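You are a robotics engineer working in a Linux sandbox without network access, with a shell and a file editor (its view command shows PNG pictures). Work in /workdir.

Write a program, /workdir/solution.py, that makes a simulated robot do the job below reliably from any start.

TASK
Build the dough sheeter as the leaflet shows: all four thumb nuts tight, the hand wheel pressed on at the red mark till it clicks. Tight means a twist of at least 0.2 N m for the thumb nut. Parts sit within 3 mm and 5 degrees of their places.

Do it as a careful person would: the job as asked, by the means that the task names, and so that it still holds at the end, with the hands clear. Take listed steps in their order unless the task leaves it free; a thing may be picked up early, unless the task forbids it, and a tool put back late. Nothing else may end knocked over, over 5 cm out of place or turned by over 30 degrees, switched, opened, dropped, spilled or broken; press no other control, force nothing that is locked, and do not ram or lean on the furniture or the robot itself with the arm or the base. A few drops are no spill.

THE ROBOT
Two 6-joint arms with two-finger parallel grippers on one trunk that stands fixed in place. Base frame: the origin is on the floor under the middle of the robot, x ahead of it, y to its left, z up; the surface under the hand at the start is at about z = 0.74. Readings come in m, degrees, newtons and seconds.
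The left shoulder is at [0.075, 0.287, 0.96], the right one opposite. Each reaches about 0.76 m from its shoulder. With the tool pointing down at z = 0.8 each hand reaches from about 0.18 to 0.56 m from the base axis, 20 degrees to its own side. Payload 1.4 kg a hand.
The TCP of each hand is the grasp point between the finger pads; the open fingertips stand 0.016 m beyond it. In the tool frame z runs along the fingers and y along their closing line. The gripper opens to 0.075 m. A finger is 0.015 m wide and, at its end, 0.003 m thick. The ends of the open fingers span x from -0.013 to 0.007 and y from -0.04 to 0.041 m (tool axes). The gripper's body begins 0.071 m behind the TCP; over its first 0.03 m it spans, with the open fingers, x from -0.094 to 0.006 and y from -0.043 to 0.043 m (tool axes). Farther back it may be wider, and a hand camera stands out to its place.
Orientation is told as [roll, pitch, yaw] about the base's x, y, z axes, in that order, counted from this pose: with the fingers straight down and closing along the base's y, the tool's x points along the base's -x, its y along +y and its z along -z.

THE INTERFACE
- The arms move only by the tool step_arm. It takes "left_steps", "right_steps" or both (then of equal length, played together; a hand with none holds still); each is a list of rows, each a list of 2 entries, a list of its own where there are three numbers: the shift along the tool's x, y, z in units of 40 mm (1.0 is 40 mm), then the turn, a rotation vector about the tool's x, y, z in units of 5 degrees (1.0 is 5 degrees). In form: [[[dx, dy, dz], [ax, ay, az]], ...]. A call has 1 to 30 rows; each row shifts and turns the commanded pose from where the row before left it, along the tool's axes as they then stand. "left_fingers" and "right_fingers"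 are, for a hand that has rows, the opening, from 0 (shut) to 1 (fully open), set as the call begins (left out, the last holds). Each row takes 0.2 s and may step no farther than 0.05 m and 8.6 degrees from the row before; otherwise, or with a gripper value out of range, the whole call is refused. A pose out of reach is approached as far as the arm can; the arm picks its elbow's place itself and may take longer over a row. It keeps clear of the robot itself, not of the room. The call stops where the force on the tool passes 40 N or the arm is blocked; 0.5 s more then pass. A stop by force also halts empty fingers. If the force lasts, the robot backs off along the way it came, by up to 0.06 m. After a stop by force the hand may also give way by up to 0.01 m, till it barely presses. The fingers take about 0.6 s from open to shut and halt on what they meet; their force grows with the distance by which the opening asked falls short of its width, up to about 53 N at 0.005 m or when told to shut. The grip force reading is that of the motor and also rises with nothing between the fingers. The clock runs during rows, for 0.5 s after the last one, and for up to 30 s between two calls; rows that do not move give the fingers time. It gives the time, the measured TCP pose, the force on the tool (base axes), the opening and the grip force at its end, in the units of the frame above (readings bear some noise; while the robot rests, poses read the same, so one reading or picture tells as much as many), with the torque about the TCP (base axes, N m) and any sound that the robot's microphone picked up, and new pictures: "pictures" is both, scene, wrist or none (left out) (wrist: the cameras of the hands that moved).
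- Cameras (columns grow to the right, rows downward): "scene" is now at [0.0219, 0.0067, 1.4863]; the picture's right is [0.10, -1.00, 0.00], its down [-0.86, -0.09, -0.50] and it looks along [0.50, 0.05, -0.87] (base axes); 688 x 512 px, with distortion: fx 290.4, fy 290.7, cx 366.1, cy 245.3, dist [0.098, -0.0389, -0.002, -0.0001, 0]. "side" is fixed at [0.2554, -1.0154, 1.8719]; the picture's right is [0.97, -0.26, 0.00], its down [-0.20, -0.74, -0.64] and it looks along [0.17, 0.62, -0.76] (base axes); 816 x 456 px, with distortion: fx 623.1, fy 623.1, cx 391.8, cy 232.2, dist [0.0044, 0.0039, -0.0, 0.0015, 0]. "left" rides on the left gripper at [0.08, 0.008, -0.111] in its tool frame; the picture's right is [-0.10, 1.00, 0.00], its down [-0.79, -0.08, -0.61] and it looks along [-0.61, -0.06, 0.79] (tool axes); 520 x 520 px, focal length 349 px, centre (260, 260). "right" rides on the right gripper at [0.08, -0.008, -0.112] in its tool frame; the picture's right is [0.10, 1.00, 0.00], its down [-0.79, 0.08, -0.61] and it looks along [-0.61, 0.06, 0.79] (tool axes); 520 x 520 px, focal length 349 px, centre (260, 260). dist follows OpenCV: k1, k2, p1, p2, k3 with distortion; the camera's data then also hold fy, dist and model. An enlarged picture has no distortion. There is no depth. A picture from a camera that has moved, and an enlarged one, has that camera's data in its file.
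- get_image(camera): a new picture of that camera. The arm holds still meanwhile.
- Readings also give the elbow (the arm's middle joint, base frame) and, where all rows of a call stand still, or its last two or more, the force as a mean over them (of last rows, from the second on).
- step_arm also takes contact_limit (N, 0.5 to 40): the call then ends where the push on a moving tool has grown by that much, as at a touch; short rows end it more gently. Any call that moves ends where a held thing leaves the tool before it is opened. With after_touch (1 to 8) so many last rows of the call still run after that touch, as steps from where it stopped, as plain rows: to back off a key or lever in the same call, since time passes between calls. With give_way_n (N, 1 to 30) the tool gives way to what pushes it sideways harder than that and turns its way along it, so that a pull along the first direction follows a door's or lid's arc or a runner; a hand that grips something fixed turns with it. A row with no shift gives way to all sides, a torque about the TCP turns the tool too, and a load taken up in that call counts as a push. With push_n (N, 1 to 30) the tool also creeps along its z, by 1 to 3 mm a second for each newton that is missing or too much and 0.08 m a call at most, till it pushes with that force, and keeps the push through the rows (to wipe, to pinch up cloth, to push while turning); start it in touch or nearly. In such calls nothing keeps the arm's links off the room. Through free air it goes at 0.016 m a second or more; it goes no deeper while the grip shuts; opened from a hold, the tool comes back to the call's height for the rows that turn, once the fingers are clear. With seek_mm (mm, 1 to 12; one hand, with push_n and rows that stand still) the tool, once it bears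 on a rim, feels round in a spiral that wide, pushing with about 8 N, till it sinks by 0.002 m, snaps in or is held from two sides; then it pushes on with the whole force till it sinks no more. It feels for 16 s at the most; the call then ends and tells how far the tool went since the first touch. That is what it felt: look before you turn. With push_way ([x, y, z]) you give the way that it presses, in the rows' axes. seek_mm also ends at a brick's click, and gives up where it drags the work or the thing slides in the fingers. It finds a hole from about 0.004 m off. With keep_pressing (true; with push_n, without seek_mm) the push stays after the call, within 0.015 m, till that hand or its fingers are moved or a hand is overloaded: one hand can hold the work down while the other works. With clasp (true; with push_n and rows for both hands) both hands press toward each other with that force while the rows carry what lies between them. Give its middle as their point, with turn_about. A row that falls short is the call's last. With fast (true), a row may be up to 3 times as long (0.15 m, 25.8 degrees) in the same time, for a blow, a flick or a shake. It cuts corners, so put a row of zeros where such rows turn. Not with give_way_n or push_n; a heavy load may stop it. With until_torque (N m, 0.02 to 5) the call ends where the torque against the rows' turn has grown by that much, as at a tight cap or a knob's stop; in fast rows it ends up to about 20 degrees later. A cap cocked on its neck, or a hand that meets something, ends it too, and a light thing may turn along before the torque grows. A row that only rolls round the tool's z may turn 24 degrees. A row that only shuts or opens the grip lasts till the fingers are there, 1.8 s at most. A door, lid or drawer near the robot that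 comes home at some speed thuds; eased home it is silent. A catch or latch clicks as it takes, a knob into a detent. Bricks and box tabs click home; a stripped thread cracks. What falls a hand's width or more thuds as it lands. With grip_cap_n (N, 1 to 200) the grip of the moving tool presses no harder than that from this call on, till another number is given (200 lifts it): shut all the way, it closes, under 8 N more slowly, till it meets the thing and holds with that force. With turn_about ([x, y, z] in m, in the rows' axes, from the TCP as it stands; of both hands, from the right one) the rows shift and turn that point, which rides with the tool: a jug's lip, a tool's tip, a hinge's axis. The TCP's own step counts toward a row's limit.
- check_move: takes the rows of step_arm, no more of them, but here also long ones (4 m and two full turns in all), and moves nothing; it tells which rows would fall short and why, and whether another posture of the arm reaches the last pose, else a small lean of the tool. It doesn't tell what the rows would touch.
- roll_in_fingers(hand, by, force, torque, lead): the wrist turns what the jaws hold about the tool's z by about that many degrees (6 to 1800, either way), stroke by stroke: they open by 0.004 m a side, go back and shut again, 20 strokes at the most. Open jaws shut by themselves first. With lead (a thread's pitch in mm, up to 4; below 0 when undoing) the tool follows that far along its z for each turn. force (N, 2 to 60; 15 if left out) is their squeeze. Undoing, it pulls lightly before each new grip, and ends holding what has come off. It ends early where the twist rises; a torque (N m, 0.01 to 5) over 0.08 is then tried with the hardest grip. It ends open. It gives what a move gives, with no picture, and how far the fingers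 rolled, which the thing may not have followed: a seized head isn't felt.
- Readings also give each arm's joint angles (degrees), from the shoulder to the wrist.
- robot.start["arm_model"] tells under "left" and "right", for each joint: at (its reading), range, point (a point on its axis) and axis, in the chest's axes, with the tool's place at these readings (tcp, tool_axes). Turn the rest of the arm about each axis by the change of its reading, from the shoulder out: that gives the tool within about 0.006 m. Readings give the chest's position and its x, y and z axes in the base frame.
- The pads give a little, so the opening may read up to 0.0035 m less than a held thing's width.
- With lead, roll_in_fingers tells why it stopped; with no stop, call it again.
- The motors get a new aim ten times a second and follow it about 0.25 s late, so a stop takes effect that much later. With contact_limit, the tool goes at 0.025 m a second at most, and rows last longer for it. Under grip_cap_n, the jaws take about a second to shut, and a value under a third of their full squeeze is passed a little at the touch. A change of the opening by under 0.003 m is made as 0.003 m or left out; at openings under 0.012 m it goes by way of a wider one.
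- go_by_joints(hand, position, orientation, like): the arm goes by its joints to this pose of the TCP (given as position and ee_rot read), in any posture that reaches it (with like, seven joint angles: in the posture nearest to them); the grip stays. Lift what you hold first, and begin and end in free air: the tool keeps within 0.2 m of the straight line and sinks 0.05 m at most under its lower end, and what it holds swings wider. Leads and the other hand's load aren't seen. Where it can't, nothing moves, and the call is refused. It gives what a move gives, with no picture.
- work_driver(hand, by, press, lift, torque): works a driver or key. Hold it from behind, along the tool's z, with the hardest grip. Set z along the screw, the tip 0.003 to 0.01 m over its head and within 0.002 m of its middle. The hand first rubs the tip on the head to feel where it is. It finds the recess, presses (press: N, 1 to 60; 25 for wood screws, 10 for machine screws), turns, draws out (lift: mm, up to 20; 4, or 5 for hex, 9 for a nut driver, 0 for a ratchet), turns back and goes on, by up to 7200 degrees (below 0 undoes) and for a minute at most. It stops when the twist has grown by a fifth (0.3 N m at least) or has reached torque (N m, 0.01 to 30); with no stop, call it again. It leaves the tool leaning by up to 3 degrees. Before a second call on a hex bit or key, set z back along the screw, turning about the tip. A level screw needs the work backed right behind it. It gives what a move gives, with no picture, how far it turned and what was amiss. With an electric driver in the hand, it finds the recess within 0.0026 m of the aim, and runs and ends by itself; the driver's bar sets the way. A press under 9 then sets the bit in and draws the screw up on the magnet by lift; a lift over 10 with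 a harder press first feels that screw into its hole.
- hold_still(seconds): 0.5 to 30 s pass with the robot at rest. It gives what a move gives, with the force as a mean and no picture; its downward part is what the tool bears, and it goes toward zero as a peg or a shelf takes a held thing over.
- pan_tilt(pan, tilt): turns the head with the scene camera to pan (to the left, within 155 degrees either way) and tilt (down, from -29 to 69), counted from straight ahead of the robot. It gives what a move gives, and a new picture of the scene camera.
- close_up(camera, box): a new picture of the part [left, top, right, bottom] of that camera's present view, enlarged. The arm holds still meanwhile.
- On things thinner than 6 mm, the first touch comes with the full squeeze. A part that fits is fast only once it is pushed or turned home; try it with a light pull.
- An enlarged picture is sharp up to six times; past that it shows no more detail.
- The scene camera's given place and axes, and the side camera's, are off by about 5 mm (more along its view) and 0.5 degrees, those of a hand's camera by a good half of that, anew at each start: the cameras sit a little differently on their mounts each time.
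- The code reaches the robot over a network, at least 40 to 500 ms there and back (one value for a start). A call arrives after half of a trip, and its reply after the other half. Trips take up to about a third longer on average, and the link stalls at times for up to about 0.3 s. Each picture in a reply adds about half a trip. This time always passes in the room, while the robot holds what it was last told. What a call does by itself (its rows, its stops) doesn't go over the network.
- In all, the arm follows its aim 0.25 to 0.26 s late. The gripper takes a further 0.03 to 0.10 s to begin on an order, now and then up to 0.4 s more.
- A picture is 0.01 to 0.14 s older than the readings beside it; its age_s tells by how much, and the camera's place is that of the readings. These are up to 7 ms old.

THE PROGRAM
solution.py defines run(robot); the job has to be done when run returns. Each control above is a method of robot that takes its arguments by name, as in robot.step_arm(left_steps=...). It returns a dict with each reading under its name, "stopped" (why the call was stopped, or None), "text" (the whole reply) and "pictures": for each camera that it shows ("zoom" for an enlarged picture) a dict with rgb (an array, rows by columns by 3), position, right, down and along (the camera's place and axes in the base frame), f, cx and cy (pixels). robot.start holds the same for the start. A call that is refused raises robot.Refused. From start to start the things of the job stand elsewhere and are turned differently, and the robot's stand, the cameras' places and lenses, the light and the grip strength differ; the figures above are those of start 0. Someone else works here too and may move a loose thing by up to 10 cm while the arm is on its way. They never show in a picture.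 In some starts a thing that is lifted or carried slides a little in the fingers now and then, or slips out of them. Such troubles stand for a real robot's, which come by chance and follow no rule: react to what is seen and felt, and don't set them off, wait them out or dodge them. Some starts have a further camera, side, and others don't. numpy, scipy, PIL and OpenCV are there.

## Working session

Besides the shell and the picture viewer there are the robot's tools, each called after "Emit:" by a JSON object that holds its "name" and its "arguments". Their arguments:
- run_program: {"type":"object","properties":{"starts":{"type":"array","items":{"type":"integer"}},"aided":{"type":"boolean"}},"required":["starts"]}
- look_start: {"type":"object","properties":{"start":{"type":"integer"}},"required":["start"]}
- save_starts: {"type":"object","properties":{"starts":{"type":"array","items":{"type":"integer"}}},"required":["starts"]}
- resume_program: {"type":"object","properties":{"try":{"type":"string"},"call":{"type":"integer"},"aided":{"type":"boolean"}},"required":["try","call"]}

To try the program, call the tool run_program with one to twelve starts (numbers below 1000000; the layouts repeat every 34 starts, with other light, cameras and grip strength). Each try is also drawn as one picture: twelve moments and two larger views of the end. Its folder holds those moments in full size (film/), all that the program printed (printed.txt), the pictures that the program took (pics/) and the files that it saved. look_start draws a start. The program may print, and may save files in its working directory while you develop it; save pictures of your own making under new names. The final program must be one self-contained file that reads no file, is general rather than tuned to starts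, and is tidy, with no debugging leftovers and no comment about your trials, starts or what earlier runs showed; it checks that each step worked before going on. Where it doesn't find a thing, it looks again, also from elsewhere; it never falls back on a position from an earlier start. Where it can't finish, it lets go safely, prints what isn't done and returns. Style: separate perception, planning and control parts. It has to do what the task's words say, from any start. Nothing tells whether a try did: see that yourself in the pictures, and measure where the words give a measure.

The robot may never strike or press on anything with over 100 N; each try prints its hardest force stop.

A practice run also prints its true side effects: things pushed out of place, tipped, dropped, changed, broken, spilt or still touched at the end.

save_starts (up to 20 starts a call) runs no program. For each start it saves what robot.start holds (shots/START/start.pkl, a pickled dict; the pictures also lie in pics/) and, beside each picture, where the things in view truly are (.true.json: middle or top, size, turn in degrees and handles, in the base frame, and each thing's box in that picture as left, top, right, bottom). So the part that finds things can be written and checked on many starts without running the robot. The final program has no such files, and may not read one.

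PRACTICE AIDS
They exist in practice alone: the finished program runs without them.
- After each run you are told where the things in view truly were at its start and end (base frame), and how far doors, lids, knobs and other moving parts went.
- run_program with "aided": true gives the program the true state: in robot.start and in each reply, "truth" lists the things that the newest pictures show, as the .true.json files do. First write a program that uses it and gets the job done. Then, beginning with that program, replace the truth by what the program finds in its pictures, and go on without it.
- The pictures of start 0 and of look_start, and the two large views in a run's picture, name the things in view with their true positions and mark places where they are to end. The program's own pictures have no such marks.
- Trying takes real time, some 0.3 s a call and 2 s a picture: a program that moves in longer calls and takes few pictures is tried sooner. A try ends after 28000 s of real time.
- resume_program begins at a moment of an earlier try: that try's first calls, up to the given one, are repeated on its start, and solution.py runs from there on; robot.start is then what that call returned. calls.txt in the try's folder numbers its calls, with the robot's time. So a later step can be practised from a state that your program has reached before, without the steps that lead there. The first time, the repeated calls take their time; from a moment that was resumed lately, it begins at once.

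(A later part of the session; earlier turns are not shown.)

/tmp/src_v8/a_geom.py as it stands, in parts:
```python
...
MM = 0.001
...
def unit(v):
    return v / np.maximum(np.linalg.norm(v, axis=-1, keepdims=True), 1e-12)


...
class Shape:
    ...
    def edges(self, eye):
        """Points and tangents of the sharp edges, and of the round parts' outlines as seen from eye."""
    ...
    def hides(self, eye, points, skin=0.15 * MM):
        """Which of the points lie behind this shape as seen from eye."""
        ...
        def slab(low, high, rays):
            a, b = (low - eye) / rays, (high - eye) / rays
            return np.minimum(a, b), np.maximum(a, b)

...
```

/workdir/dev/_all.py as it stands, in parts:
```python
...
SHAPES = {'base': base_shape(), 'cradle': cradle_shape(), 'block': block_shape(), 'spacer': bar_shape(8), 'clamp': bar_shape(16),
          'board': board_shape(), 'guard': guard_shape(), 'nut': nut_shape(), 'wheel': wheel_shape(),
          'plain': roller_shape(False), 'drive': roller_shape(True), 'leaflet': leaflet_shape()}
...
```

View /tmp/a.png

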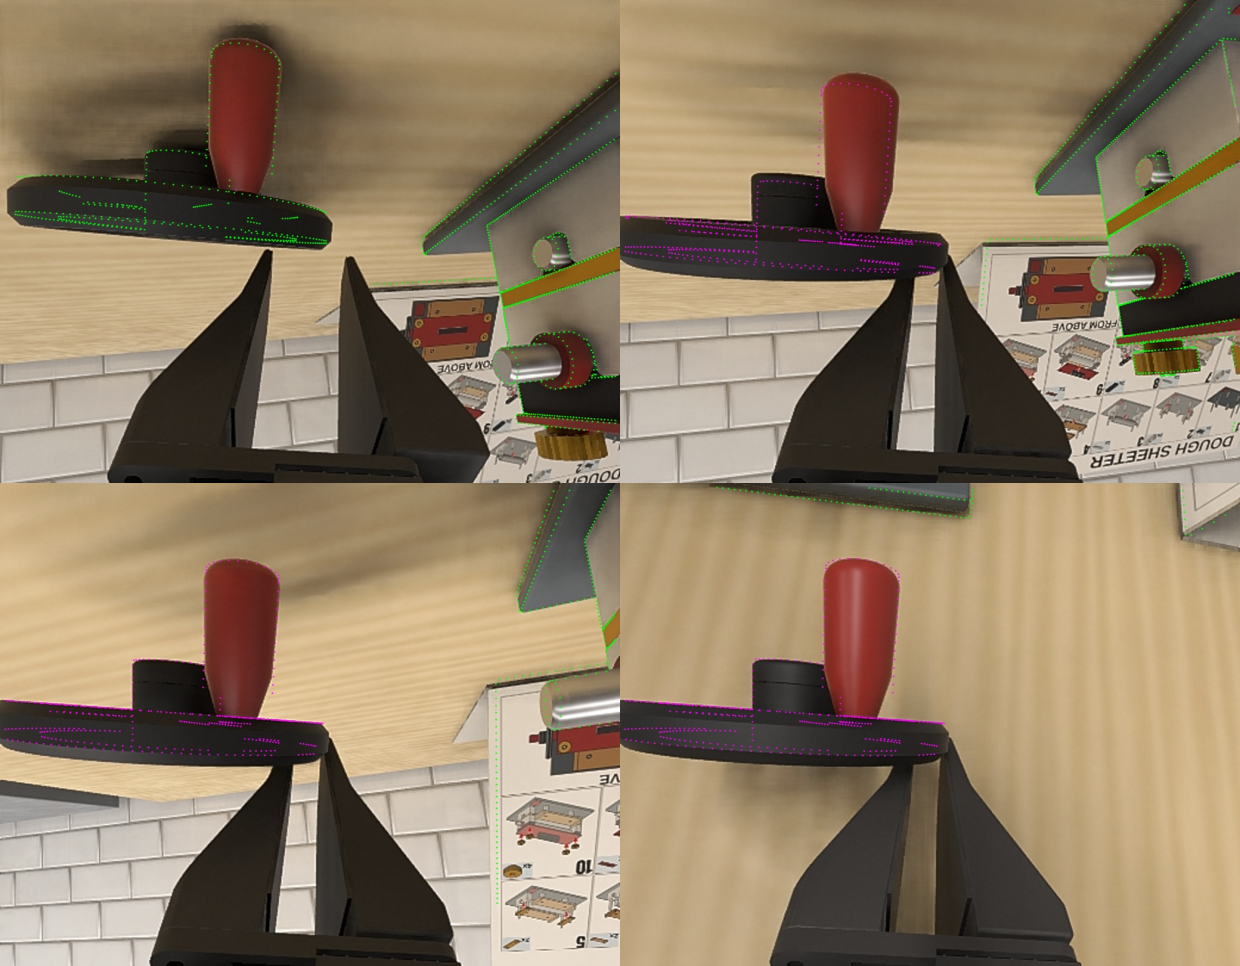

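```bash
cd /workdir; cat src/a_geom.py
```

```text
import collections
import copy
import functools
import itertools

import cv2
import numpy as np
from scipy.linalg import block_diag
from scipy.spatial.transform import Rotation

MM = 0.001
DEG = np.pi / 180
TABLE_Z = 0.74
SIDE = {'left': 1, 'right': -1}
TOOL_DOWN = np.diag([-1.0, 1.0, -1.0])
UP = np.array([0.0, 0.0, 1.0])


# ======================================================================================
# Geometry
# ======================================================================================

def rot_x(angle):
    return turns_about(0, angle)


def rot_y(angle):
    return turns_about(1, angle)


def rot_z(angle):
    return turns_about(2, angle)


def rot_of(vector):
    return cv2.Rodrigues(np.array(vector, float))[0]


def vector_of(rot):
    return Rotation.from_matrix(rot).as_rotvec()


def frame(at=(0, 0, 0), rot=None):
    pose = np.eye(4)
    pose[:3, 3] = at
    if rot is not None:
        pose[:3, :3] = rot
    return pose


def turns_about(axis, angles):
    c, s, i, j = np.cos(angles), np.sin(angles), (axis + 1) % 3, (axis + 2) % 3
    rot = np.zeros(np.shape(angles) + (3, 3))
    rot[..., axis, axis], rot[..., i, i], rot[..., j, j], rot[..., j, i], rot[..., i, j] = 1, c, c, s, -s
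    return rot


def frames(at, rot):
    poses = np.zeros(np.broadcast_shapes(at.shape[:-1], rot.shape[:-2]) + (4, 4))
    poses[..., :3, :3], poses[..., :3, 3], poses[..., 3, 3] = rot, at, 1
    return poses


def spins(axis, degrees):
    return frames(np.zeros(3), turns_about(axis, np.array(degrees) * DEG))


def turn_between(a, b):
    """The least rotation that takes the direction a to the direction b."""
    axis = np.cross(a, b)
    return rot_of(unit(axis) * np.arctan2(np.linalg.norm(axis), a @ b))


def flat(x, y, yaw, z=TABLE_Z):
    return frame((x, y, z), rot_z(yaw))


def inverse(pose):
    return frame(-pose[:3, :3].T @ pose[:3, 3], pose[:3, :3].T)


def carry(pose, points):
    return np.asarray(points, float) @ pose[:3, :3].T + pose[:3, 3]


def shifted(pose, by):
    return frame(pose[:3, 3] + by, pose[:3, :3])


def nudged(pose, twist):
    """The pose shifted by twist[:3] and turned by twist[3:] about its own origin (outer axes)."""
    return frame(pose[:3, 3] + twist[:3], rot_of(twist[3:]) @ pose[:3, :3])


def twist_between(a, b):
    return np.r_[b[:3, 3] - a[:3, 3], vector_of(b[:3, :3] @ a[:3, :3].T)]


def gap_between(a, b):
    twist = twist_between(a, b)
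    return np.linalg.norm(twist[:3]), np.linalg.norm(twist[3:])


def is_near(a, b, within):
    """Tells if two poses agree within a distance; a difference in height counts half."""
    twist = twist_between(a, b)
    return np.linalg.norm(twist[:3] * (1, 1, 0.5)) < within and np.linalg.norm(twist[3:]) < within / 0.08


def yaw_of(pose):
    return np.arctan2(pose[1, 0], pose[0, 0])


def wrapped(angle, period=2 * np.pi):
    return (angle + period / 2) % period - period / 2


def unit(v):
    return v / np.maximum(np.linalg.norm(v, axis=-1, keepdims=True), 1e-12)


def corner_distance(a, b):
    return np.hypot(np.maximum(a, 0), np.maximum(b, 0)) + np.minimum(np.maximum(a, b), 0)


class Shape:
    """A rigid thing made of boxes and cylinders, with the edges that a camera sees on it. Sizes are given in mm."""

    def __init__(self, spacing=2.0):
        self.spacing = spacing * MM
        self.boxes, self.cylinders, self.hoops = [], [], []
        self.points, self.tangents = np.zeros((0, 3)), np.zeros((0, 3))
        self.flanks = []
        self.low, self.high = np.full(3, np.inf), np.full(3, -np.inf)

    @property
    def middle(self):
        return (self.low + self.high) / 2

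    def _steps(self, length):
        n = max(1, int(round(length / self.spacing)))
        return (np.arange(n) + 0.5) / n

    def _add_edge(self, points, tangents):
        self.points = np.vstack([self.points, points])
        self.tangents = np.vstack([self.tangents, np.broadcast_to(tangents, points.shape)])

    def _grow(self, low, high):
        self.low, self.high = np.minimum(self.low, low), np.maximum(self.high, high)

    def line(self, a, b):
        a, b = np.array(a) * MM, np.array(b) * MM
        self._add_edge(a + self._steps(np.linalg.norm(b - a))[:, None] * (b - a), unit(b - a))
        return self

    def loop(self, corners):
        for a, b in zip(corners, corners[1:] + corners[:1]):
            self.line(a, b)
        return self

    def rectangle(self, x0, x1, y0, y1, z):
        return self.loop([(x0, y0, z), (x1, y0, z), (x1, y1, z), (x0, y1, z)])

    def ring(self, centre, radius, axis=2):
        u, v = np.eye(3)[(axis + 1) % 3], np.eye(3)[(axis + 2) % 3]
        a = 2 * np.pi * self._steps(max(2 * np.pi * radius * MM, 16 * self.spacing))[:, None]
        self._add_edge((np.array(centre) + radius * (np.cos(a) * u + np.sin(a) * v)) * MM, np.cos(a) * v - np.sin(a) * u)
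        return self

    def box(self, x0, x1, y0, y1, z0, z1, edges=True):
        self.boxes.append((np.array([x0, y0, z0]) * MM, np.array([x1, y1, z1]) * MM))
        self._grow(*self.boxes[-1])
        if edges:
            self.rectangle(x0, x1, y0, y1, z0).rectangle(x0, x1, y0, y1, z1)
            for x, y in itertools.product((x0, x1), (y0, y1)):
                self.line((x, y, z0), (x, y, z1))
        return self

    def cylinder(self, foot, radius, length, axis=2, rings=(0, 1), solid=True):
        along = np.eye(3)[axis]
        for end in rings:
            self.ring(np.array(foot) + end * length * along, radius, axis)
        foot, radius, length = np.array(foot) * MM, radius * MM, length * MM
        self.flanks.append((foot + self._steps(length)[:, None] * length * along, radius, axis))
        self._grow(foot - radius * (1 - along), foot + radius * (1 - along) + length * along)
        if solid:
            self.cylinders.append((foot, radius, length, axis))
        return self

    def hoop(self, radius, half, z0, z1):
        """A solid ring about the z axis, without edges of its own."""
        self.hoops.append(np.array([radius, half, z0, z1]) * MM)
        self._grow(np.array([-radius - half, -radius - half, z0]) * MM, np.array([radius + half, radius + half, z1]) * MM)
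        return self

    def edges(self, eye):
        """Points and tangents of the sharp edges, and of the round parts' outlines as seen from eye."""
        points, tangents = [self.points], [self.tangents]
        for spine, radius, axis in self.flanks:
            along = np.eye(3)[axis]
            out = (eye - spine[0]) * (1 - along)
            k = radius / max(np.linalg.norm(out), radius * 1.01)
            for sign in (-1, 1):
                points.append(spine + radius * (k * unit(out) + sign * np.sqrt(1 - k * k) * np.cross(along, unit(out))))
                tangents.append(np.broadcast_to(along, spine.shape))
        return np.vstack(points), np.vstack(tangents)

    def hides(self, eye, points, skin=0.15 * MM):
        """Which of the points lie behind this shape as seen from eye."""
        ray = points - eye
        ray[np.abs(ray) < 1e-9] = 1e-9

        def slab(low, high, rays):
            a, b = (low - eye) / rays, (high - eye) / rays
            return np.minimum(a, b), np.maximum(a, b)

        enter, leave = slab(self.low, self.high, ray)
        near = np.flatnonzero(np.maximum(enter.max(1), 0) < np.minimum(leave.min(1), 1))
        hidden = np.zeros(len(points), bool)
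        if not len(near):
            return hidden
        ray = ray[near]
        for low, high in self.boxes:
            enter, leave = slab(low + skin, high - skin, ray)
            hidden[near] |= np.maximum(enter.max(1), 0) < np.minimum(leave.min(1), 1)
        for foot, radius, length, axis in self.cylinders:
            across = 1 - np.eye(3)[axis]
            o, d = (eye - foot) * across, ray * across
            a, b = (d * d).sum(1), d @ o
            square = b * b - a * (o @ o - (radius - skin) ** 2)
            root = np.sqrt(np.maximum(square, 0))
            enter, leave = slab(foot + skin, foot + length - skin, ray)
            hidden[near] |= (square > 0) & (np.maximum(np.maximum((-b - root) / a, enter[:, axis]), 0)
                                            < np.minimum(np.minimum((root - b) / a, leave[:, axis]), 1))
        for radius, half, z0, z1 in self.hoops:
            for z in np.linspace(z0 + MM, z1 - MM, 3):
                t = (z - eye[2]) / ray[:, 2]
                hidden[near] |= (t > 0) & (t < 1) & (np.abs(np.hypot(*(eye[:2] + t[:, None] * ray[:, :2]).T) - radius) < half)
        return hidden

    def distance(self, points):
        """Signed distance of the points from the shape."""
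        best = np.full(len(points), np.inf)
        for low, high in self.boxes:
            q = np.maximum(low - points, points - high)
            best = np.minimum(best, np.linalg.norm(np.maximum(q, 0), axis=1) + np.minimum(q.max(1), 0))
        for foot, radius, length, axis in self.cylinders:
            d = points - foot
            best = np.minimum(best, corner_distance(np.hypot(d[:, (axis + 1) % 3], d[:, (axis + 2) % 3]) - radius,
                                                    np.maximum(-d[:, axis], d[:, axis] - length)))
        for radius, half, z0, z1 in self.hoops:
            best = np.minimum(best, corner_distance(np.abs(np.hypot(points[:, 0], points[:, 1]) - radius) - half,
                                                    np.maximum(z0 - points[:, 2], points[:, 2] - z1)))
        return best

    def skin(self):
        """Points on the surface, close enough to each other to draw the shape into a height map."""
        def steps(a, b):
            return np.linspace(a, b, int(np.ceil((b - a) / (1.8 * MM))) + 1)

        def grid(*values):
            return np.stack(np.meshgrid(*values), -1).reshape(-1, len(values))

        def round_part(foot, radii, heights, axis):
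            r, a, h = grid(radii, steps(0, 2 * np.pi * max(radii)) / max(radii), heights).T
            return foot + np.roll(np.column_stack([h, r * np.cos(a), r * np.sin(a)]), axis, 1)

        parts = []
        for low, high in self.boxes:
            parts += [grid(*[(low[i], high[i]) if i == face else steps(low[i], high[i]) for i in range(3)]) for face in range(3)]
        for foot, radius, length, axis in self.cylinders:
            parts += [round_part(foot, [radius], steps(0, length), axis), round_part(foot, steps(0, radius), (0, length), axis)]
        for radius, half, z0, z1 in self.hoops:
            parts.append(round_part(0, steps(radius - half, radius + half), steps(z0, z1), 2))
        return np.vstack(parts).astype(np.float32)

    def sparse_skin(self):
        """A few hundred points spread over the shape."""
        return self.skin[np.unique(np.rint(self.skin / (7 * MM)), axis=0, return_index=True)[1]]
```

```bash
cd /workdir; cat src/f_track.py; cat src/e_survey.py
```

```text
# ======================================================================================
# Perception: keeping track of the hands and the parts
# ======================================================================================

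class ArmModel:
    """Where a tool truly is for given readings: a Kalman filter over the arm's errors, fed by the hand camera.

    The errors are: joint offsets (6), joint play (6), shift (3) and tilt (2) of the arm's root, twist of the tool (6),
    and the shortfall of the nearly straight arm (1).
    """

    PLAY = np.array([0.002, 0.002, 0.002, 0.003, 0.003, 0.005])
    SIZES = np.r_[[0.022] * 6, PLAY, 0.012, 0.012, 0.006, [0.013] * 2, [0.0005] * 3, [0.003] * 3, 0.003]

    def __init__(self, hand):
        self.hand = hand
        self.errors, self.covariance = np.zeros(len(self.SIZES)), np.diag(self.SIZES ** 2)

    @property
    def offsets(self):
        return self.errors[:6] + self.errors[6:12]

    @property
    def root(self):
        at = frame(arm_root(self.hand))
        return at @ twist_pose(np.r_[self.errors[12:17], 0]) @ inverse(at)

    def chain(self, q):
        chain, root = arm_chain(self.hand, q + self.offsets, self.errors[23]), self.root
        return Chain(root @ chain.tool @ twist_pose(self.errors[17:23]), carry(root, chain.pivots), chain.axes @ root[:3, :3].T)

    def true_pose(self, q, read):
        return self.chain(q).tool @ inverse(arm_chain(self.hand, q).tool) @ read

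    def joints_for(self, poses):
        """Joint readings for true tool poses, and the room that is left there: 0 at a limit, 1 or more at ease."""
        poses = inverse(self.root) @ poses @ inverse(twist_pose(self.errors[17:23]))
        q, stretch = arm_joints(self.hand, poses, self.errors[23])
        q = q - self.offsets
        angle = np.minimum(np.minimum(q - JOINT_LOW, JOINT_HIGH - q).min(-1), INWARD_SWING + SIDE[self.hand] * q[..., 0])
        bend = (q[..., 2] - STRAIGHTEST_ELBOW) / (25 * DEG) + np.minimum(stretch, 0) / (25 * MM)
        body = body_clearance(arm_chain(self.hand, q).tool) - 4 * MM
        return q, np.minimum.reduce([angle / (15 * DEG), bend, body / (20 * MM)])

    def slopes(self, q, point):
        """How a frame at point that rides with the tool moves with each of the errors."""
        def turning(axes, about):
            return np.hstack([np.cross(axes, point - about), axes])

        chain = self.chain(q)
        joints, tool = turning(chain.axes, chain.pivots), chain.tool[:3, :3].T
        inward = straightness(q[2] + self.offsets[2] - STRAIGHT_ELBOW) * unit(chain.pivots[1] - chain.pivots[3])
        return np.vstack([joints, joints, np.eye(6)[:3], turning(np.eye(3)[:2], chain.pivots[0]),
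                          np.hstack([tool, 0 * tool]), turning(tool, chain.tool[:3, 3]), np.r_[inward, 0, 0, 0]]).T

    def doubt(self, q, point):
        slopes = self.slopes(q, point)
        return slopes @ self.covariance @ slopes.T + np.diag(np.r_[[0.2 * MM] * 3, [0.04 * DEG] * 3] ** 2)

    def travel(self, angles):
        """The play of a joint is forgotten as that joint moves."""
        keep = np.ones(len(self.SIZES))
        keep[6:12] = np.exp(-np.abs(angles) / (25 * DEG) - 0.01)
        self.errors *= keep
        self.covariance = self.covariance * np.outer(keep, keep) + np.diag((1 - keep ** 2) * self.SIZES ** 2)

    def loosen(self, by):
        """Admits that the arm may be bent by that many times its usual play."""
        self.covariance[6:12, 6:12] += np.diag((by * self.PLAY) ** 2)

    def learn(self, q, expected, seen, covariance):
        before = self.doubt(q, expected[:3, 3])
        gain = self.covariance @ self.slopes(q, expected[:3, 3]).T @ np.linalg.inv(before)
        self.errors += gain @ twist_between(expected, seen)
        self.covariance -= gain @ (before - covariance) @ gain.T


class Part:
    def __init__(self, kind, pose):
        self.kind, self.shape, self.pose = kind, SHAPES[kind], pose
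        self.state = 'loose'  # or 'held', 'mounted', 'lost'
        self.failures, self.pulls = [], 0

    @property
    def body(self):
        return self.shape, self.pose

    @property
    def at(self):
        return self.pose[:3, 3]

    @property
    def askew(self):
        """Tells if a loose part lies otherwise than upright on the table or in the cradle."""
        return self.pose[2, 2] < np.cos(2 * DEG) or abs(self.at[2] - TABLE_Z - LOOKS[self.kind].rest * MM) > 2.5 * MM

    def come_to_rest(self, pose):
        """Takes a pose as seen; one that is nearly flat on the table is made quite so."""
        _, pose, level = nearest_rest(self.kind, pose)
        shift, turn = gap_between(pose, level)
        self.pose, self.state = level if shift < 4 * MM and turn < 6 * DEG else pose, 'loose'


class World:
    """All that stands on the table, as last seen."""

    def __init__(self, outline):
        self.outline, self.parts = outline, []

    def add(self, kind, pose):
        self.parts.append(Part(kind, pose))
        return self.parts[-1]

    def of_kind(self, kind, state=None):
        return [part for part in self.parts if part.kind == kind and state in (None, part.state)]

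    @property
    def base(self):
        return self.of_kind('base')[0]

    def inland(self, points):
        """How far the points lie inside the table's edge."""
        inward = unit(np.roll(self.outline, 1, 0) - self.outline)[:, ::-1] * (-1, 1)
        inward *= np.sign(((self.outline.mean(0) - self.outline) * inward).sum(1, keepdims=True))
        return (points[..., :2] @ inward.T - (self.outline * inward).sum(1)).min(-1)

    def standing(self, but=None):
        return [part for part in self.parts if part.state in ('loose', 'mounted') and part is not but]

    def lost(self):
        return [part for part in self.parts if part.state == 'lost']

    def assembly(self):
        return [part for part in self.parts if part.state == 'mounted' or part.kind == 'base']

    def unseen(self):
        """For each kind of which not all parts have been seen yet, how many are wanting."""
        return {kind: count - len(self.of_kind(kind)) for kind, count in KIT.items() if len(self.of_kind(kind)) < count}


def follow_assembly(world, survey):
    """Finds the base again, with all that is mounted on it, if it has been moved."""
    bodies, pivot = [part.body for part in world.assembly()], frame(world.base.at)
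    view = survey.best_view(world.base.at)
    best = view.share(bodies, (), 2.5) + 0.12, np.eye(4)
    if best[0] < 0.62:
        twists = twist_grid(*[(0.12, 4 * MM)] * 2, None, None, None, (40 * DEG, 2 * DEG))
        for start in search_twist(view, bodies, (), pivot, twists, 4):
            motion = fit_edges(survey.views, bodies, (), pivot, (0.1, 0.1, 0, 0, 0, 0.5), start=start).motion
            moved = [(shape, motion @ pose) for shape, pose in bodies]
            share = survey.best_view(carry(motion, world.base.at)).share(moved, (), 2.5)
            best = max(best, (share, motion), key=lambda result: result[0])
    for part in world.assembly():
        part.pose = best[1] @ part.pose


def take_stock(world, survey, doubt):
    """Checks the loose parts against the head camera's pictures and looks for those not seen yet; gives the pictures' error."""
    world.outline, views = survey.outline, survey.views
    if world.of_kind('base'):
        follow_assembly(world, survey)
    for part in world.standing():
        view = survey.best_view(part.at)
        hits, counts = view.agreement([part.body], [other.body for other in world.standing(but=part)], 3)
        if part.state == 'loose' and part.kind in ALIKE and hits[0] < 0.55 * (counts[0] - 10):
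            part.state = 'lost'
        else:
            survey.strike_out(*part.body)
    known = world.standing()
    leaflet = None if world.of_kind('leaflet') else survey.find_leaflet()
    if leaflet is not None:
        world.add('leaflet', leaflet)
    for kind, count in world.unseen().items():
        for pose in survey.find(kind, count, [part.body for part in world.standing() if part.kind != 'cradle']):
            world.add(kind, pose)
    parts = world.standing()
    if not parts:
        return np.eye(4)
    slack = [np.zeros(6) if part in known else (0.01, 0.01, 0.01, 0.03, 0.03, 0.03) if part.kind == 'leaflet'
             else (0.01, 0.01, 0, 0, 0, 0.05) for part in parts]
    fit = fit_edges(views, [part.body for part in parts], (), views[0].pose, doubt, slack, spreads=(3, 2, 1.3))
    for part, pose in zip(parts, fit.poses):
        part.pose = pose
    rollers = world.of_kind('plain', 'loose') + world.of_kind('drive', 'loose')
    if len(rollers) == 2 and not world.of_kind('cradle'):
        world.add('cradle', flat(*np.mean([roller.at[:2] for roller in rollers], 0), yaw_of(rollers[1].pose)))
    return fit.motion


SLACK = {'loose': (0.7 * MM, 0.7 * MM, 0.1 * MM, 0, 0, 0.5 * DEG), 'mounted': (0.3 * MM, 0.3 * MM, 0.2 * MM, 0, 0, 0.2 * DEG)}
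FOCUS_SLACK, ASKEW_SLACK = (1.5 * MM, 1.5 * MM, 0.2 * MM, 0, 0, 3 * DEG), (MM, MM, MM, 2 * DEG, 2 * DEG, 2 * DEG)
ROLLER_SLACK = (MM, 0.6 * MM, 0.3 * MM, 0, 0, 0.4 * DEG)
SMALL_SLIP = (MM, 0.4 * MM, MM, 0.5 * DEG, 1 * DEG, 0.5 * DEG)
FRESH_SLIP = (2 * MM, MM, 2 * MM, 3 * DEG, 4 * DEG, 3 * DEG)
WIDE_SLIP = (6 * MM, MM, 6 * MM, 2 * DEG, 15 * DEG, 2 * DEG)


def slack_of(part, in_focus):
    """How far a part may be off the pose that it is known by."""
    if in_focus:
        return ASKEW_SLACK if part.askew else FOCUS_SLACK
    return np.zeros(6) if part.kind == 'base' else ROLLER_SLACK if part.kind in ROLLERS else SLACK[part.state]


def place_camera(view, parts, others, doubt, focus=None):
    """Corrects a view's pose, known within doubt, by the parts that it shows, and the pose of the part in focus.

    Afterwards view.shares tells how well each of these parts is borne out. Gives the fit, or None where there is none.
    """
    pivot = frame(view.pose[:3, 3])
    counts = np.bincount(view.visible_edges([p.body for p in parts], others, 1500)[2], minlength=len(parts))
    parts = [part for part, count in zip(parts, counts) if count >= 10 and part.kind != 'leaflet']
    if not parts:
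        return None
    bodies = [part.body for part in parts]
    slack = [slack_of(part, part is focus) for part in parts]

    def attempt(start, spreads, widen):
        fit = fit_edges([view], bodies, others, pivot, doubt * widen, slack, start, spreads)
        hits, counts = view.agreement([(shape, fit.motion @ at) for (shape, _), at in zip(bodies, fit.poses)], others)
        return hits.sum() / (counts.sum() + 10), fit, hits / (counts + 2), counts

    blur = np.sqrt(np.trace(doubt[3:, 3:]))
    results = [attempt(None, (4, 2, 1.3), 1)]
    if results[0][0] < 0.7 or blur > 0.9 * DEG:
        results.append(attempt(None, (12, 8, 5, 3, 1.5), 2))
    if blur > 0.9 * DEG or max(result[0] for result in results) < 0.45:
        twists = twist_grid(*[None] * 3, *[(np.clip(3.5 * blur, 3 * DEG, 9 * DEG), 0.9 * DEG)] * 3)
        results += [attempt(start, (8, 8, 5, 3, 1.5), 2) for start in search_twist(view, bodies, others, pivot, twists, 4)]
    share, fit, shares, counts = max(results, key=lambda result: result[0] + 0.03 * (result is results[0]))
    view.shares.update({part: s for part, s, count in zip(parts, shares, counts) if count >= 15})
    if share < 0.45:
        return None
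    view.pose = inverse(fit.motion) @ view.pose
    if view.shares.get(focus, 0) > FOUND_SHARE:
        focus.pose = fit.poses[parts.index(focus)]
    return fit


def look_around(view, part, others):
    """Searches the surroundings of a loose part's expected place for a pose that the view bears out better."""
    expected, pivot = part.pose, frame(part.at)
    turns = None if part.kind == 'nut' and not part.askew else (55 * DEG, 3 * MM / np.linalg.norm(part.shape.high[:2]))
    twists = twist_grid(*[(42 * MM, 3 * MM)] * 2, None, None, None, turns)
    best = view.shares.get(part, 0) + 0.05
    for start in [np.zeros(6)] + search_twist(view, [part.body], others, pivot, twists, 4):
        sizes = (0.03, 0.03, 0, 0, 0, 0.6 * bool(turns)) if start.any() else (3 * MM, 3 * MM, 0, 0, 0, 0.05 * bool(turns))
        pose = fit_edges([view], [(part.shape, expected)], others, pivot, sizes, start=start).motion @ expected
        share = view.share([(part.shape, pose)], others)
        if share > max(best, FOUND_SHARE + 0.1) and not is_taken(pose, others):
            view.shares[part], part.pose, best = share, pose, share + 0.05


class HeadEye:
    """The head camera, whose error on its mount is learnt from the first survey."""

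    FIRST_DOUBT = np.diag(np.r_[[5 * MM] * 3, [0.5 * DEG] * 3] ** 2)
    DOUBT = np.diag(np.r_[[MM] * 3, [0.12 * DEG] * 3] ** 2)

    def __init__(self):
        self.whole, self.error = None, np.eye(4)

    def box(self, point, half):
        """The part of the present picture around a point, as wide as the angle half to either side."""
        half = max(half * self.whole.f, self.whole.size[0] / 12) * self.whole.size / self.whole.size[0]
        middle = np.clip(self.whole.project(point), half, self.whole.size - half)
        return [int(v) for v in np.r_[middle - half, middle + half]]

    def view(self, picture, chains=()):
        """An enlarged picture, blind where the arms are."""
        view = View(picture)
        view.pose = self.whole.given @ self.error @ inverse(self.whole.given) @ view.given
        mask = np.zeros(view.blind.shape, np.uint8)
        for hand, chain, opening in chains:
            points = hand_points(hand, int(opening / MM))
            x, y, z = points.T
            groups = [(z > -0.058) & (y > 0), (z > -0.058) & (y < 0), (z < -0.056) & (x < 0.01), (z < -0.09) & (x > 0.06)]
            lumps = [carry(chain.tool, points[group]) for group in groups]
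            lumps += [np.vstack([a + 0.05 * BALL, b + 0.05 * BALL]) for a, b in zip(chain.pivots[1:4], chain.pivots[2:5])]
            for lump in lumps:
                cv2.fillConvexPoly(mask, cv2.convexHull(np.clip(view.project(lump), -1e4, 1e4).astype(np.int32)), 1)
        view.blind = mask > 0
        return view

    def correct(self, motion):
        self.error = inverse(self.whole.given) @ inverse(motion) @ self.whole.given @ self.error


class HandEye:
    """A hand camera: from its pictures come its own true place, that of the part in the hand and those of the others."""

    def __init__(self, hand, model, start):
        self.hand, self.model = hand, model
        self.told = inverse(read_pose(hand, start)) @ View(start['pictures'][hand]).given
        self.mount = self.told

    def view(self, reading):
        view = View(reading['pictures'][self.hand])
        view.joints, view.opening = read_joints(self.hand, reading), reading[self.hand + '_gripper_width']
        view.pose = self.model.true_pose(view.joints, view.given @ inverse(self.told)) @ self.mount
        return view

    def calibrate(self, readings):
        """Finds how the camera sits on its mount from the outlines of the open fingers."""
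< truncated lines 307-322 >
...R_OUTER[::-1] + FINGER_INNER + FINGER_ROOT, view.opening)]
        for shape in shapes + [np.vstack([edge, edge[::-1] + (0, 400)]).astype(np.int32)]:
            cv2.fillPoly(mask, [shape], 1)
        view.blind = cv2.dilate(mask, np.ones((7, 7))) > 0

    def locate(self, view, parts, others, focus=None):
        """Finds the camera's place among the parts, and with it the place of the part in focus."""
        expected = view.pose
        placing = place_camera(view, parts, others, self.model.doubt(view.joints, expected[:3, 3]), focus)
        if placing:
            self.model.learn(view.joints, expected, view.pose, placing.covariance)

    def locate_by(self, view, second, body, others):
        """Corrects the camera's place by where a second view shows the part in the hand.

        That view's word on the distance only counts where the hand's camera has not made out the base.
        """
        pivot = frame(body[1][:3, 3])
        self.model.loosen(1.5)
        doubt = self.model.doubt(view.joints, pivot[:3, 3])
        fits = [fit_edges([second], [body], others, pivot, doubt, spreads=spreads) for spreads in ((4, 2, 1.3), (12, 8, 5, 3, 1.5))]
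        shares = [second.share([(body[0], fit.motion @ body[1])], others) for fit in fits]
        fit = fits[int(shares[1] > shares[0] + 0.03)]
        if max(shares) > FOUND_SHARE:
            seen, ray = fit.motion @ pivot, unit((pivot - second.pose)[:3, 3])
            seen = shifted(seen, ((pivot - seen)[:3, 3] @ ray) * ray * (view.base_share > FOUND_SHARE))
            self.model.learn(view.joints, pivot, seen, fit.covariance)
            view.pose = seen @ inverse(pivot) @ view.pose

    def weigh_grip(self, views, part, grip, others, slip, search):
        """How well the pictures bear out a held part, and its pose in the tool's frame, which may be off grip by slip."""
        tool = views[0].pose @ inverse(self.mount)
        bodies, pivot = [(part.shape, tool @ grip)], tool @ frame((0, 0, 6 * MM))

        def attempt(start, sizes):
            doubt = np.diag(np.square(sizes))
            if part.kind == 'nut':  # too small to show its distance; it can only have slid up or down
                slide = sizes[2] * tool[2, :3] * (1, 0, 1)
                doubt[:3, :3] = doubt[:3, :3] * (0.04, 1, 0.04) + np.outer(slide, slide)
            pose = fit_edges(views, bodies, others, pivot, doubt, start=start, spreads=(4, 2, 1.3)).motion @ tool @ grip
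            hits, counts = np.sum([view.agreement([(part.shape, pose)], others) for view in views], 0).ravel()
            return hits / (counts + 5), inverse(tool) @ pose

        results = [attempt(None, slip)]
        if search and results[0][0] < 0.68:
            twists = twist_grid((9 * MM, 1.5 * MM), None, (9 * MM, 1.5 * MM), None, (21 * DEG, 1.5 * DEG), None)
            for start in search_twist(views[0], bodies, others, pivot, twists, 2):
                share, found = attempt(start, WIDE_SLIP)
                results.append((share - 0.06, found))
        return max(results, key=lambda result: result[0])


# ======================================================================================
# Perception: finding the parts on the table with the head camera
# ======================================================================================

# Colours as logarithms relative to the table's: brightness, red over green, blue over green; then their spreads.
COLOURS = {'table': ((0, 0, 0), (0.3, 0.05, 0.07)), 'white': ((0.3, -0.1, 0.22), (0.22, 0.07, 0.09)),
           'black': ((-1.1, -0.12, 0.25), (0.35, 0.1, 0.14)), 'wood': ((-0.15, 0.13, -0.17), (0.3, 0.06, 0.09)),
           'steel': ((-0.15, -0.11, 0.23), (0.3, 0.06, 0.08)), 'brass': ((-0.4, 0.16, -0.9), (0.5, 0.13, 0.3)),
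           'red': ((-1.05, 0.8, 0.13), (0.5, 0.25, 0.2)), 'slate': ((-0.5, -0.18, 0.29), (0.25, 0.07, 0.09))}

Look = collections.namedtuple('Look', 'colour length width top turn rest probes')
KNOB = (44, 0, 36, 'red')
LOOKS = {
    'base': Look('slate', 180, 260, 10, 360, 0, [(-65, -109, 10, 'red'), (0, 0, 10, 'slate'), (-65, 109, 10, 'slate')]),
    'guard': Look('red', 240, 84, 4, 180, 0, [(-80, 0, 4, 'red'), (0, 0, 27, 'black'), (80, 0, 4, 'red')]),
    'drive': Look('steel', 180, 40, 30, 360, 26, [(125, 0, 10, 'red'), (-60, 0, 19, 'steel')]),
    'plain': Look('steel', 180, 40, 30, 180, 26, [(0, 0, 19, 'steel')]),
    'board': Look('wood', 170, 58, 8, 180, 0, [(-30, 0, 8, 'wood'), (30, 0, 8, 'wood')]),
    'wheel': Look('black', 100, 100, 10, 360, 0, [(0, 0, 25, 'black'), KNOB, KNOB]),
    'block': Look('pale', 80, 26, 30, 180, 0, [(-15, 0, 36, 'white'), (15, 0, 36, 'white')]),
    'clamp': Look('black', 80, 24, 16, 180, 0, [(-12, 0, 16, 'black'), (12, 0, 16, 'black')]),
    'spacer': Look('brass', 80, 24, 8, 180, 0, [(-12, 0, 8, 'brass'), (12, 0, 8, 'brass')]),
    'nut': Look('brass', 27, 27, 10, 0, 0, [(0, 8.5, 14, 'brass'), (0, -8.5, 14, 'brass')]),
}
KIT = {'base': 1, 'guard': 1, 'drive': 1, 'plain': 1, 'board': 2, 'wheel': 1, 'block': 4, 'clamp': 2, 'spacer': 2, 'nut': 4}
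FOUND_SHARE = 0.5


class Survey:
    """The table as seen from above, put together from pictures that were taken from one place."""

    CELL = 2 * MM
    CORNER = np.array([0.1, -0.8])
    CELLS = (450, 880)

    def __init__(self, views, outline=None):
        self.views = views
        self.eye = views[0].pose[:3, 3]
        grid = np.moveaxis(np.indices(self.CELLS), 0, -1) * self.CELL + self.CORNER
        grid = np.dstack([grid, np.full(self.CELLS, TABLE_Z)])
        top, depth = np.zeros(grid.shape, np.float32), np.zeros(self.CELLS)
        for view in views:
            pixels = view.project(grid)
            inside = np.minimum(pixels, view.size - 1 - pixels).min(2) * view.shows(pixels)
            better = inside > depth
            top[better], depth[better] = view.sample(view.smooth, pixels)[better], inside[better]
        self.colours = self.classify(top, depth > 0)
        self.colours['pale'] = np.maximum.reduce([self.colours['white'], 0.8 * self.colours['steel'], 0.6 * self.colours['slate']])
        self.outline = self.table_outline() if outline is None else outline
        self.open = cv2.fillConvexPoly(np.zeros(self.CELLS, np.float32), self.cells_of(self.outline), 1)

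    @staticmethod
    def classify(top, seen):
        """How well each cell fits each of the colours."""
        logs = np.log(top + 4)
        tone = np.dstack([logs[..., 1], logs[..., 0] - logs[..., 1], logs[..., 2] - logs[..., 1]])
        warmth = tone[..., 1] - tone[..., 2]
        middle = np.median(tone[seen & (warmth > np.percentile(warmth[seen], 55))], 0)
        bare = (seen & (np.abs(tone - middle) < (0.7, 0.05, 0.08)).all(2)).astype(np.float32)
        weight = cv2.GaussianBlur(bare, (0, 0), 25)[..., None]
        tone -= (cv2.GaussianBlur(tone * bare[..., None], (0, 0), 25) + 1e-3 * middle) / (weight + 1e-3)
        return {name: (np.exp(-0.125 * (((tone - mean) / spread) ** 2).sum(2) ** 2) * seen).astype(np.float32)
                for name, (mean, spread) in COLOURS.items()}

    def cell_of(self, points):
        """The cell in which the camera sees these points."""
        k = (self.eye[2] - TABLE_Z) / (self.eye[2] - points[..., 2:])
        cell = (self.eye[:2] + k * (points[..., :2] - self.eye[:2]) - self.CORNER) / self.CELL
        return tuple(np.moveaxis(np.clip(np.rint(cell), 0, np.array(self.CELLS) - 1).astype(int), -1, 0))

    def place_of(self, cell, height):
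        k = 1 - height / (self.eye[2] - TABLE_Z)
        return self.eye[:2] + k * (np.array(cell) * self.CELL + self.CORNER - self.eye[:2])

    def cells_of(self, outline):
        return np.ascontiguousarray(np.rint((outline - self.CORNER) / self.CELL).astype(np.int32)[:, ::-1])

    def strike_out(self, shape, pose):
        """Leaves the cells that a known body covers out of further searches."""
        low, high = shape.low, np.minimum(shape.high, (1, 1, 12 * MM))
        rows, columns = self.cell_of(carry(pose, list(itertools.product(*zip(low, high)))))
        cv2.fillConvexPoly(self.open, cv2.convexHull(np.column_stack([columns, rows]).astype(np.int32)), 0)

    def stain(self, colour, bodies):
        """The cells on the table that show a colour which none of the bodies accounts for."""
        stain = self.colours[colour] * cv2.fillConvexPoly(np.zeros(self.CELLS, np.float32), self.cells_of(self.outline), 1)
        for shape, pose in bodies:
            cover = np.zeros(self.CELLS, np.uint8)
            cover[self.cell_of(carry(pose, shape.skin))] = 1
            cover = cv2.dilate(cover, np.ones((25 if shape is SHAPES['leaflet'] else 3,) * 2)) > 0
            stain[cover] = np.maximum(stain[cover] - 1.5 * self.colours[colour][cover].mean(), 0)
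        return stain

    def table_outline(self):
        bare = cv2.morphologyEx((self.colours['table'] > 0.4).astype(np.uint8), cv2.MORPH_OPEN, np.ones((5, 5)))
        outline = max(cv2.findContours(bare, cv2.RETR_EXTERNAL, cv2.CHAIN_APPROX_SIMPLE)[0], key=cv2.contourArea)
        return (cv2.convexHull(outline)[:, 0, ::-1] * self.CELL + self.CORNER).astype(np.float32)

    def best_view(self, point):
        def depth(view):
            pixel = view.project(point)
            return np.minimum(pixel, view.size - pixel).min()
        return max(self.views, key=depth)

    def patches(self, colour, kind, count):
        """The cells and yaws at which a patch of a kind's size stands out best in a map of its colour."""
        length, width = LOOKS[kind].length, LOOKS[kind].width
        reach = int((np.hypot(length, width) / 2 + 12) * MM / self.CELL)
        u, v = (np.indices((2 * reach + 1,) * 2) - reach) * self.CELL / MM
        best, way = np.full(self.CELLS, -1, np.float32), np.zeros(self.CELLS)
        for yaw in np.arange(0, 180 if length != width else 1, 9) * DEG:
            a, b = u * np.cos(yaw) + v * np.sin(yaw), v * np.cos(yaw) - u * np.sin(yaw)
            out = np.hypot(a, b) - length / 2 if length == width else np.maximum(abs(a) - length / 2, abs(b) - width / 2)
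            inner, band = (out < 0) & (out > (-12 if kind == 'wheel' else -1e3)), (out > 3) & (out < 12)
            score = cv2.filter2D(colour, -1, (inner / inner.sum() - 0.7 * band / band.sum()).astype(np.float32))
            way[score > best] = yaw
            best = np.maximum(best, score)
        found = []
        while len(found) < count and best.max() > 0.15:
            cell = np.unravel_index(np.argmax(best), self.CELLS)
            found.append((cell, way[cell]))
            cv2.circle(best, (int(cell[1]), int(cell[0])), int(max(width, 30) * 0.6 * MM / self.CELL), -1, -1)
        return found

    def colour_share(self, kind, pose):
        probes = LOOKS[kind].probes
        rows, columns = self.cell_of(carry(pose, np.array([p[:3] for p in probes]) * MM))
        return np.mean([self.colours[p[3]][max(r - 1, 0):r + 2, max(c - 1, 0):c + 2].max()
                        for p, r, c in zip(probes, rows, columns)])

    def settle(self, kind, guess, others, shift, turn):
        """Fits a part that lies near the guess; gives its pose and the share of its edges that the picture bears out."""
        view, bodies, pivot = self.best_view(guess[:3, 3]), [(SHAPES[kind], guess)], frame(guess[:3, 3])
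        size = np.linalg.norm(SHAPES[kind].high[:2])
        twists = twist_grid((shift, 2 * MM), (shift, 2 * MM), None, None, None, (turn, 2.5 * MM / size))
        results = []
        for start in search_twist(view, bodies, others, pivot, twists, 2, keep=2):
            fit = fit_edges([view], bodies, others, pivot, (0.01, 0.01, 0.003, 0.005, 0.005, 0.2 * (turn > 0)),
                            start=start, spreads=(3, 1.5))
            pose = fit.motion @ guess
            results.append((view.evidence((SHAPES[kind], pose), others), pose))
        share, pose = max(results, key=lambda r: r[0])
        on_ray = self.eye + (pose[:3, 3] - self.eye) * (self.eye[2] - guess[2, 3]) / (self.eye[2] - pose[2, 3])
        return share, shifted(frame(guess[:3, 3], rot_z(yaw_of(pose) - yaw_of(guess)) @ guess[:3, :3]), on_ray - guess[:3, 3])

    def find(self, kind, count, known):
        """Up to count parts of a kind that lie on the table clear of the known bodies, the surest first."""
        look = LOOKS[kind]
        results = []
        for cell, yaw in self.patches(self.colours[look.colour] * self.open, kind, count + 3):
            guesses = [flat(*self.place_of(cell, look.top * MM), yaw + turn * DEG, TABLE_Z + look.rest * MM)
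                       for turn in np.arange(0, max(look.turn, 1), 6 if kind == 'wheel' else 180)]
            if kind == 'wheel':
                guesses = [max(guesses, key=lambda pose: self.colour_share(kind, pose))]
            for guess in guesses:
                if not is_taken(guess, known):
                    share, pose = self.settle(kind, guess, known, 12 * MM, 14 * DEG * (look.turn > 0))
                    results.append((share * (0.3 + 0.7 * self.colour_share(kind, pose)), pose))
        found = []
        for share, pose in sorted(results, key=lambda r: -r[0]):
            if share > FOUND_SHARE and len(found) < count and not is_taken(pose, known + [(SHAPES[kind], p) for p in found]):
                found.append(pose)
                self.strike_out(SHAPES[kind], pose)
        return found

    def find_leaflet(self):
        """The leaflet is the large white stain on the table; the side of it that faces the robot is its foot."""
        stains = cv2.morphologyEx((self.colours['table'] < 0.3).astype(np.uint8) * self.open, cv2.MORPH_CLOSE, np.ones((5, 5)))
        count, labels = cv2.connectedComponents(cv2.morphologyEx(stains, cv2.MORPH_OPEN, np.ones((9, 9))).astype(np.uint8))
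        paper = np.bincount(labels.ravel(), (self.colours['white'] * self.open).ravel(), count)[1:]
        if count < 2 or paper.max() * self.CELL ** 2 < 0.015:
            return None
        points = np.argwhere(labels == np.argmax(paper) + 1) * self.CELL + self.CORNER
        results = []
        hull = cv2.approxPolyDP(cv2.convexHull(points.astype(np.float32)), 8 * MM, True)[:, 0]
        for a, b in zip(hull, np.roll(hull, 1, 0)):
            yaw = wrapped(np.arctan2(*(b - a)[::-1]) - np.pi / 2, np.pi)
            if abs(yaw) < 50 * DEG and np.linalg.norm(b - a) > 0.2 and (a + b)[0] / 2 < points[:, 0].mean():
                along = unit(b - a) * 0.21
                for middle in (a + along, b - along):
                    results.append(self.settle('leaflet', flat(*middle, yaw) @ LEAFLET_LEAN, (), 14 * MM, 2 * DEG))
        share, pose = max(results, key=lambda r: r[0], default=(0, None))
        if share < 0.3:
            return None
        self.strike_out(SHAPES['leaflet'], pose)
        return pose


def is_taken(pose, bodies):
    middle = pose[:3, 3] * (1, 1, 0) + (0, 0, max(pose[2, 3], TABLE_Z + 5 * MM))
    return any(shape.distance(carry(inverse(at), middle[None]))[0] < 6 * MM for shape, at in bodies)
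```

```bash
cd /workdir; cp -r src /tmp/src_v9; python3 - <<'E'
import re
p='src/a_geom.py'; s=open(p).read()
a=s.index("        for foot, radius, length, axis in self.cylinders:\n            across = 1"); b=s.index("        return hidden\n\n    def distance")
s=s[:a]+'''        tubes = [((0, 0, z0 + MM), radius + half, z1 - z0 - 2 * MM, 2, radius - half) for radius, half, z0, z1 in self.hoops]
        for foot, radius, length, axis, bore in [(*cylinder, 0) for cylinder in self.cylinders] + tubes:
            foot, across = np.array(foot), 1 - np.eye(3)[axis]
            o, d = (eye - foot) * across, ray * across
            a, b = (d * d).sum(1), d @ o
            square = b * b - a * (o @ o - (radius - skin) ** 2)
            root = np.sqrt(np.maximum(square, 0))
            enter, leave = slab(foot + skin, foot + length - skin, ray)
            ends = np.array([np.maximum((-b - root) / a, enter[:, axis]).clip(0), np.minimum((root - b) / a, leave[:, axis]).clip(None, 1)])
            hidden[near] |= (square > 0) & (ends[0] < ends[1]) & ((a * ends ** 2 + 2 * b * ends + o @ o).max(0) >= bore ** 2)
'''+s[b:]
open(p,'w').write(s)
E
cd dev; export OMP_NUM_THREADS=1 PYTHONPATH=.:$PYTHONPATH; cat > t19.py <<'E'
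from core import *
import glob
old={}
exec(''.join(open(f).read() for f in sorted(glob.glob('/tmp/src_v9/*.py'))),old)
rng=np.random.default_rng(0)
for k in SHAPES:
    d=[]
    for i in range(60):
        eye=SHAPES[k].middle+unit(rng.normal(size=3))*rng.uniform(.15,.6); p,_=SHAPES[k].edges(eye)
        a,b=SHAPES[k].hides(eye,p),old['SHAPES'][k].hides(eye,p); d.append(((a&~b).sum(),(b&~a).sum(),(~b).sum()))
    d=np.array(d); print(k,d.mean(0),d.max(0))
E
python3 t19.py
```

```text
base [  0.       0.     993.4167] [   0    0 1550]
cradle [0. 0. 0.] [0 0 0]
block [  0.       0.     338.1333] [  0   0 370]
spacer [  0.     0.   262.05] [  0   0 283]
clamp [  0.       0.     280.1167] [  0   0 285]
board [  0.    0.  364.8] [  0   0 489]
guard [  0.       0.     503.3333] [  0   0 608]
nut [  0.       0.     139.2333] [  0   0 158]
wheel [ 26.0667   5.4    527.3833] [172  33 611]
plain [  0.       0.     262.4833] [  0   0 284]
drive [  0.       0.     314.6333] [  0   0 338]
leaflet [  0.       0.     144.0167] [  0   0 240]
```

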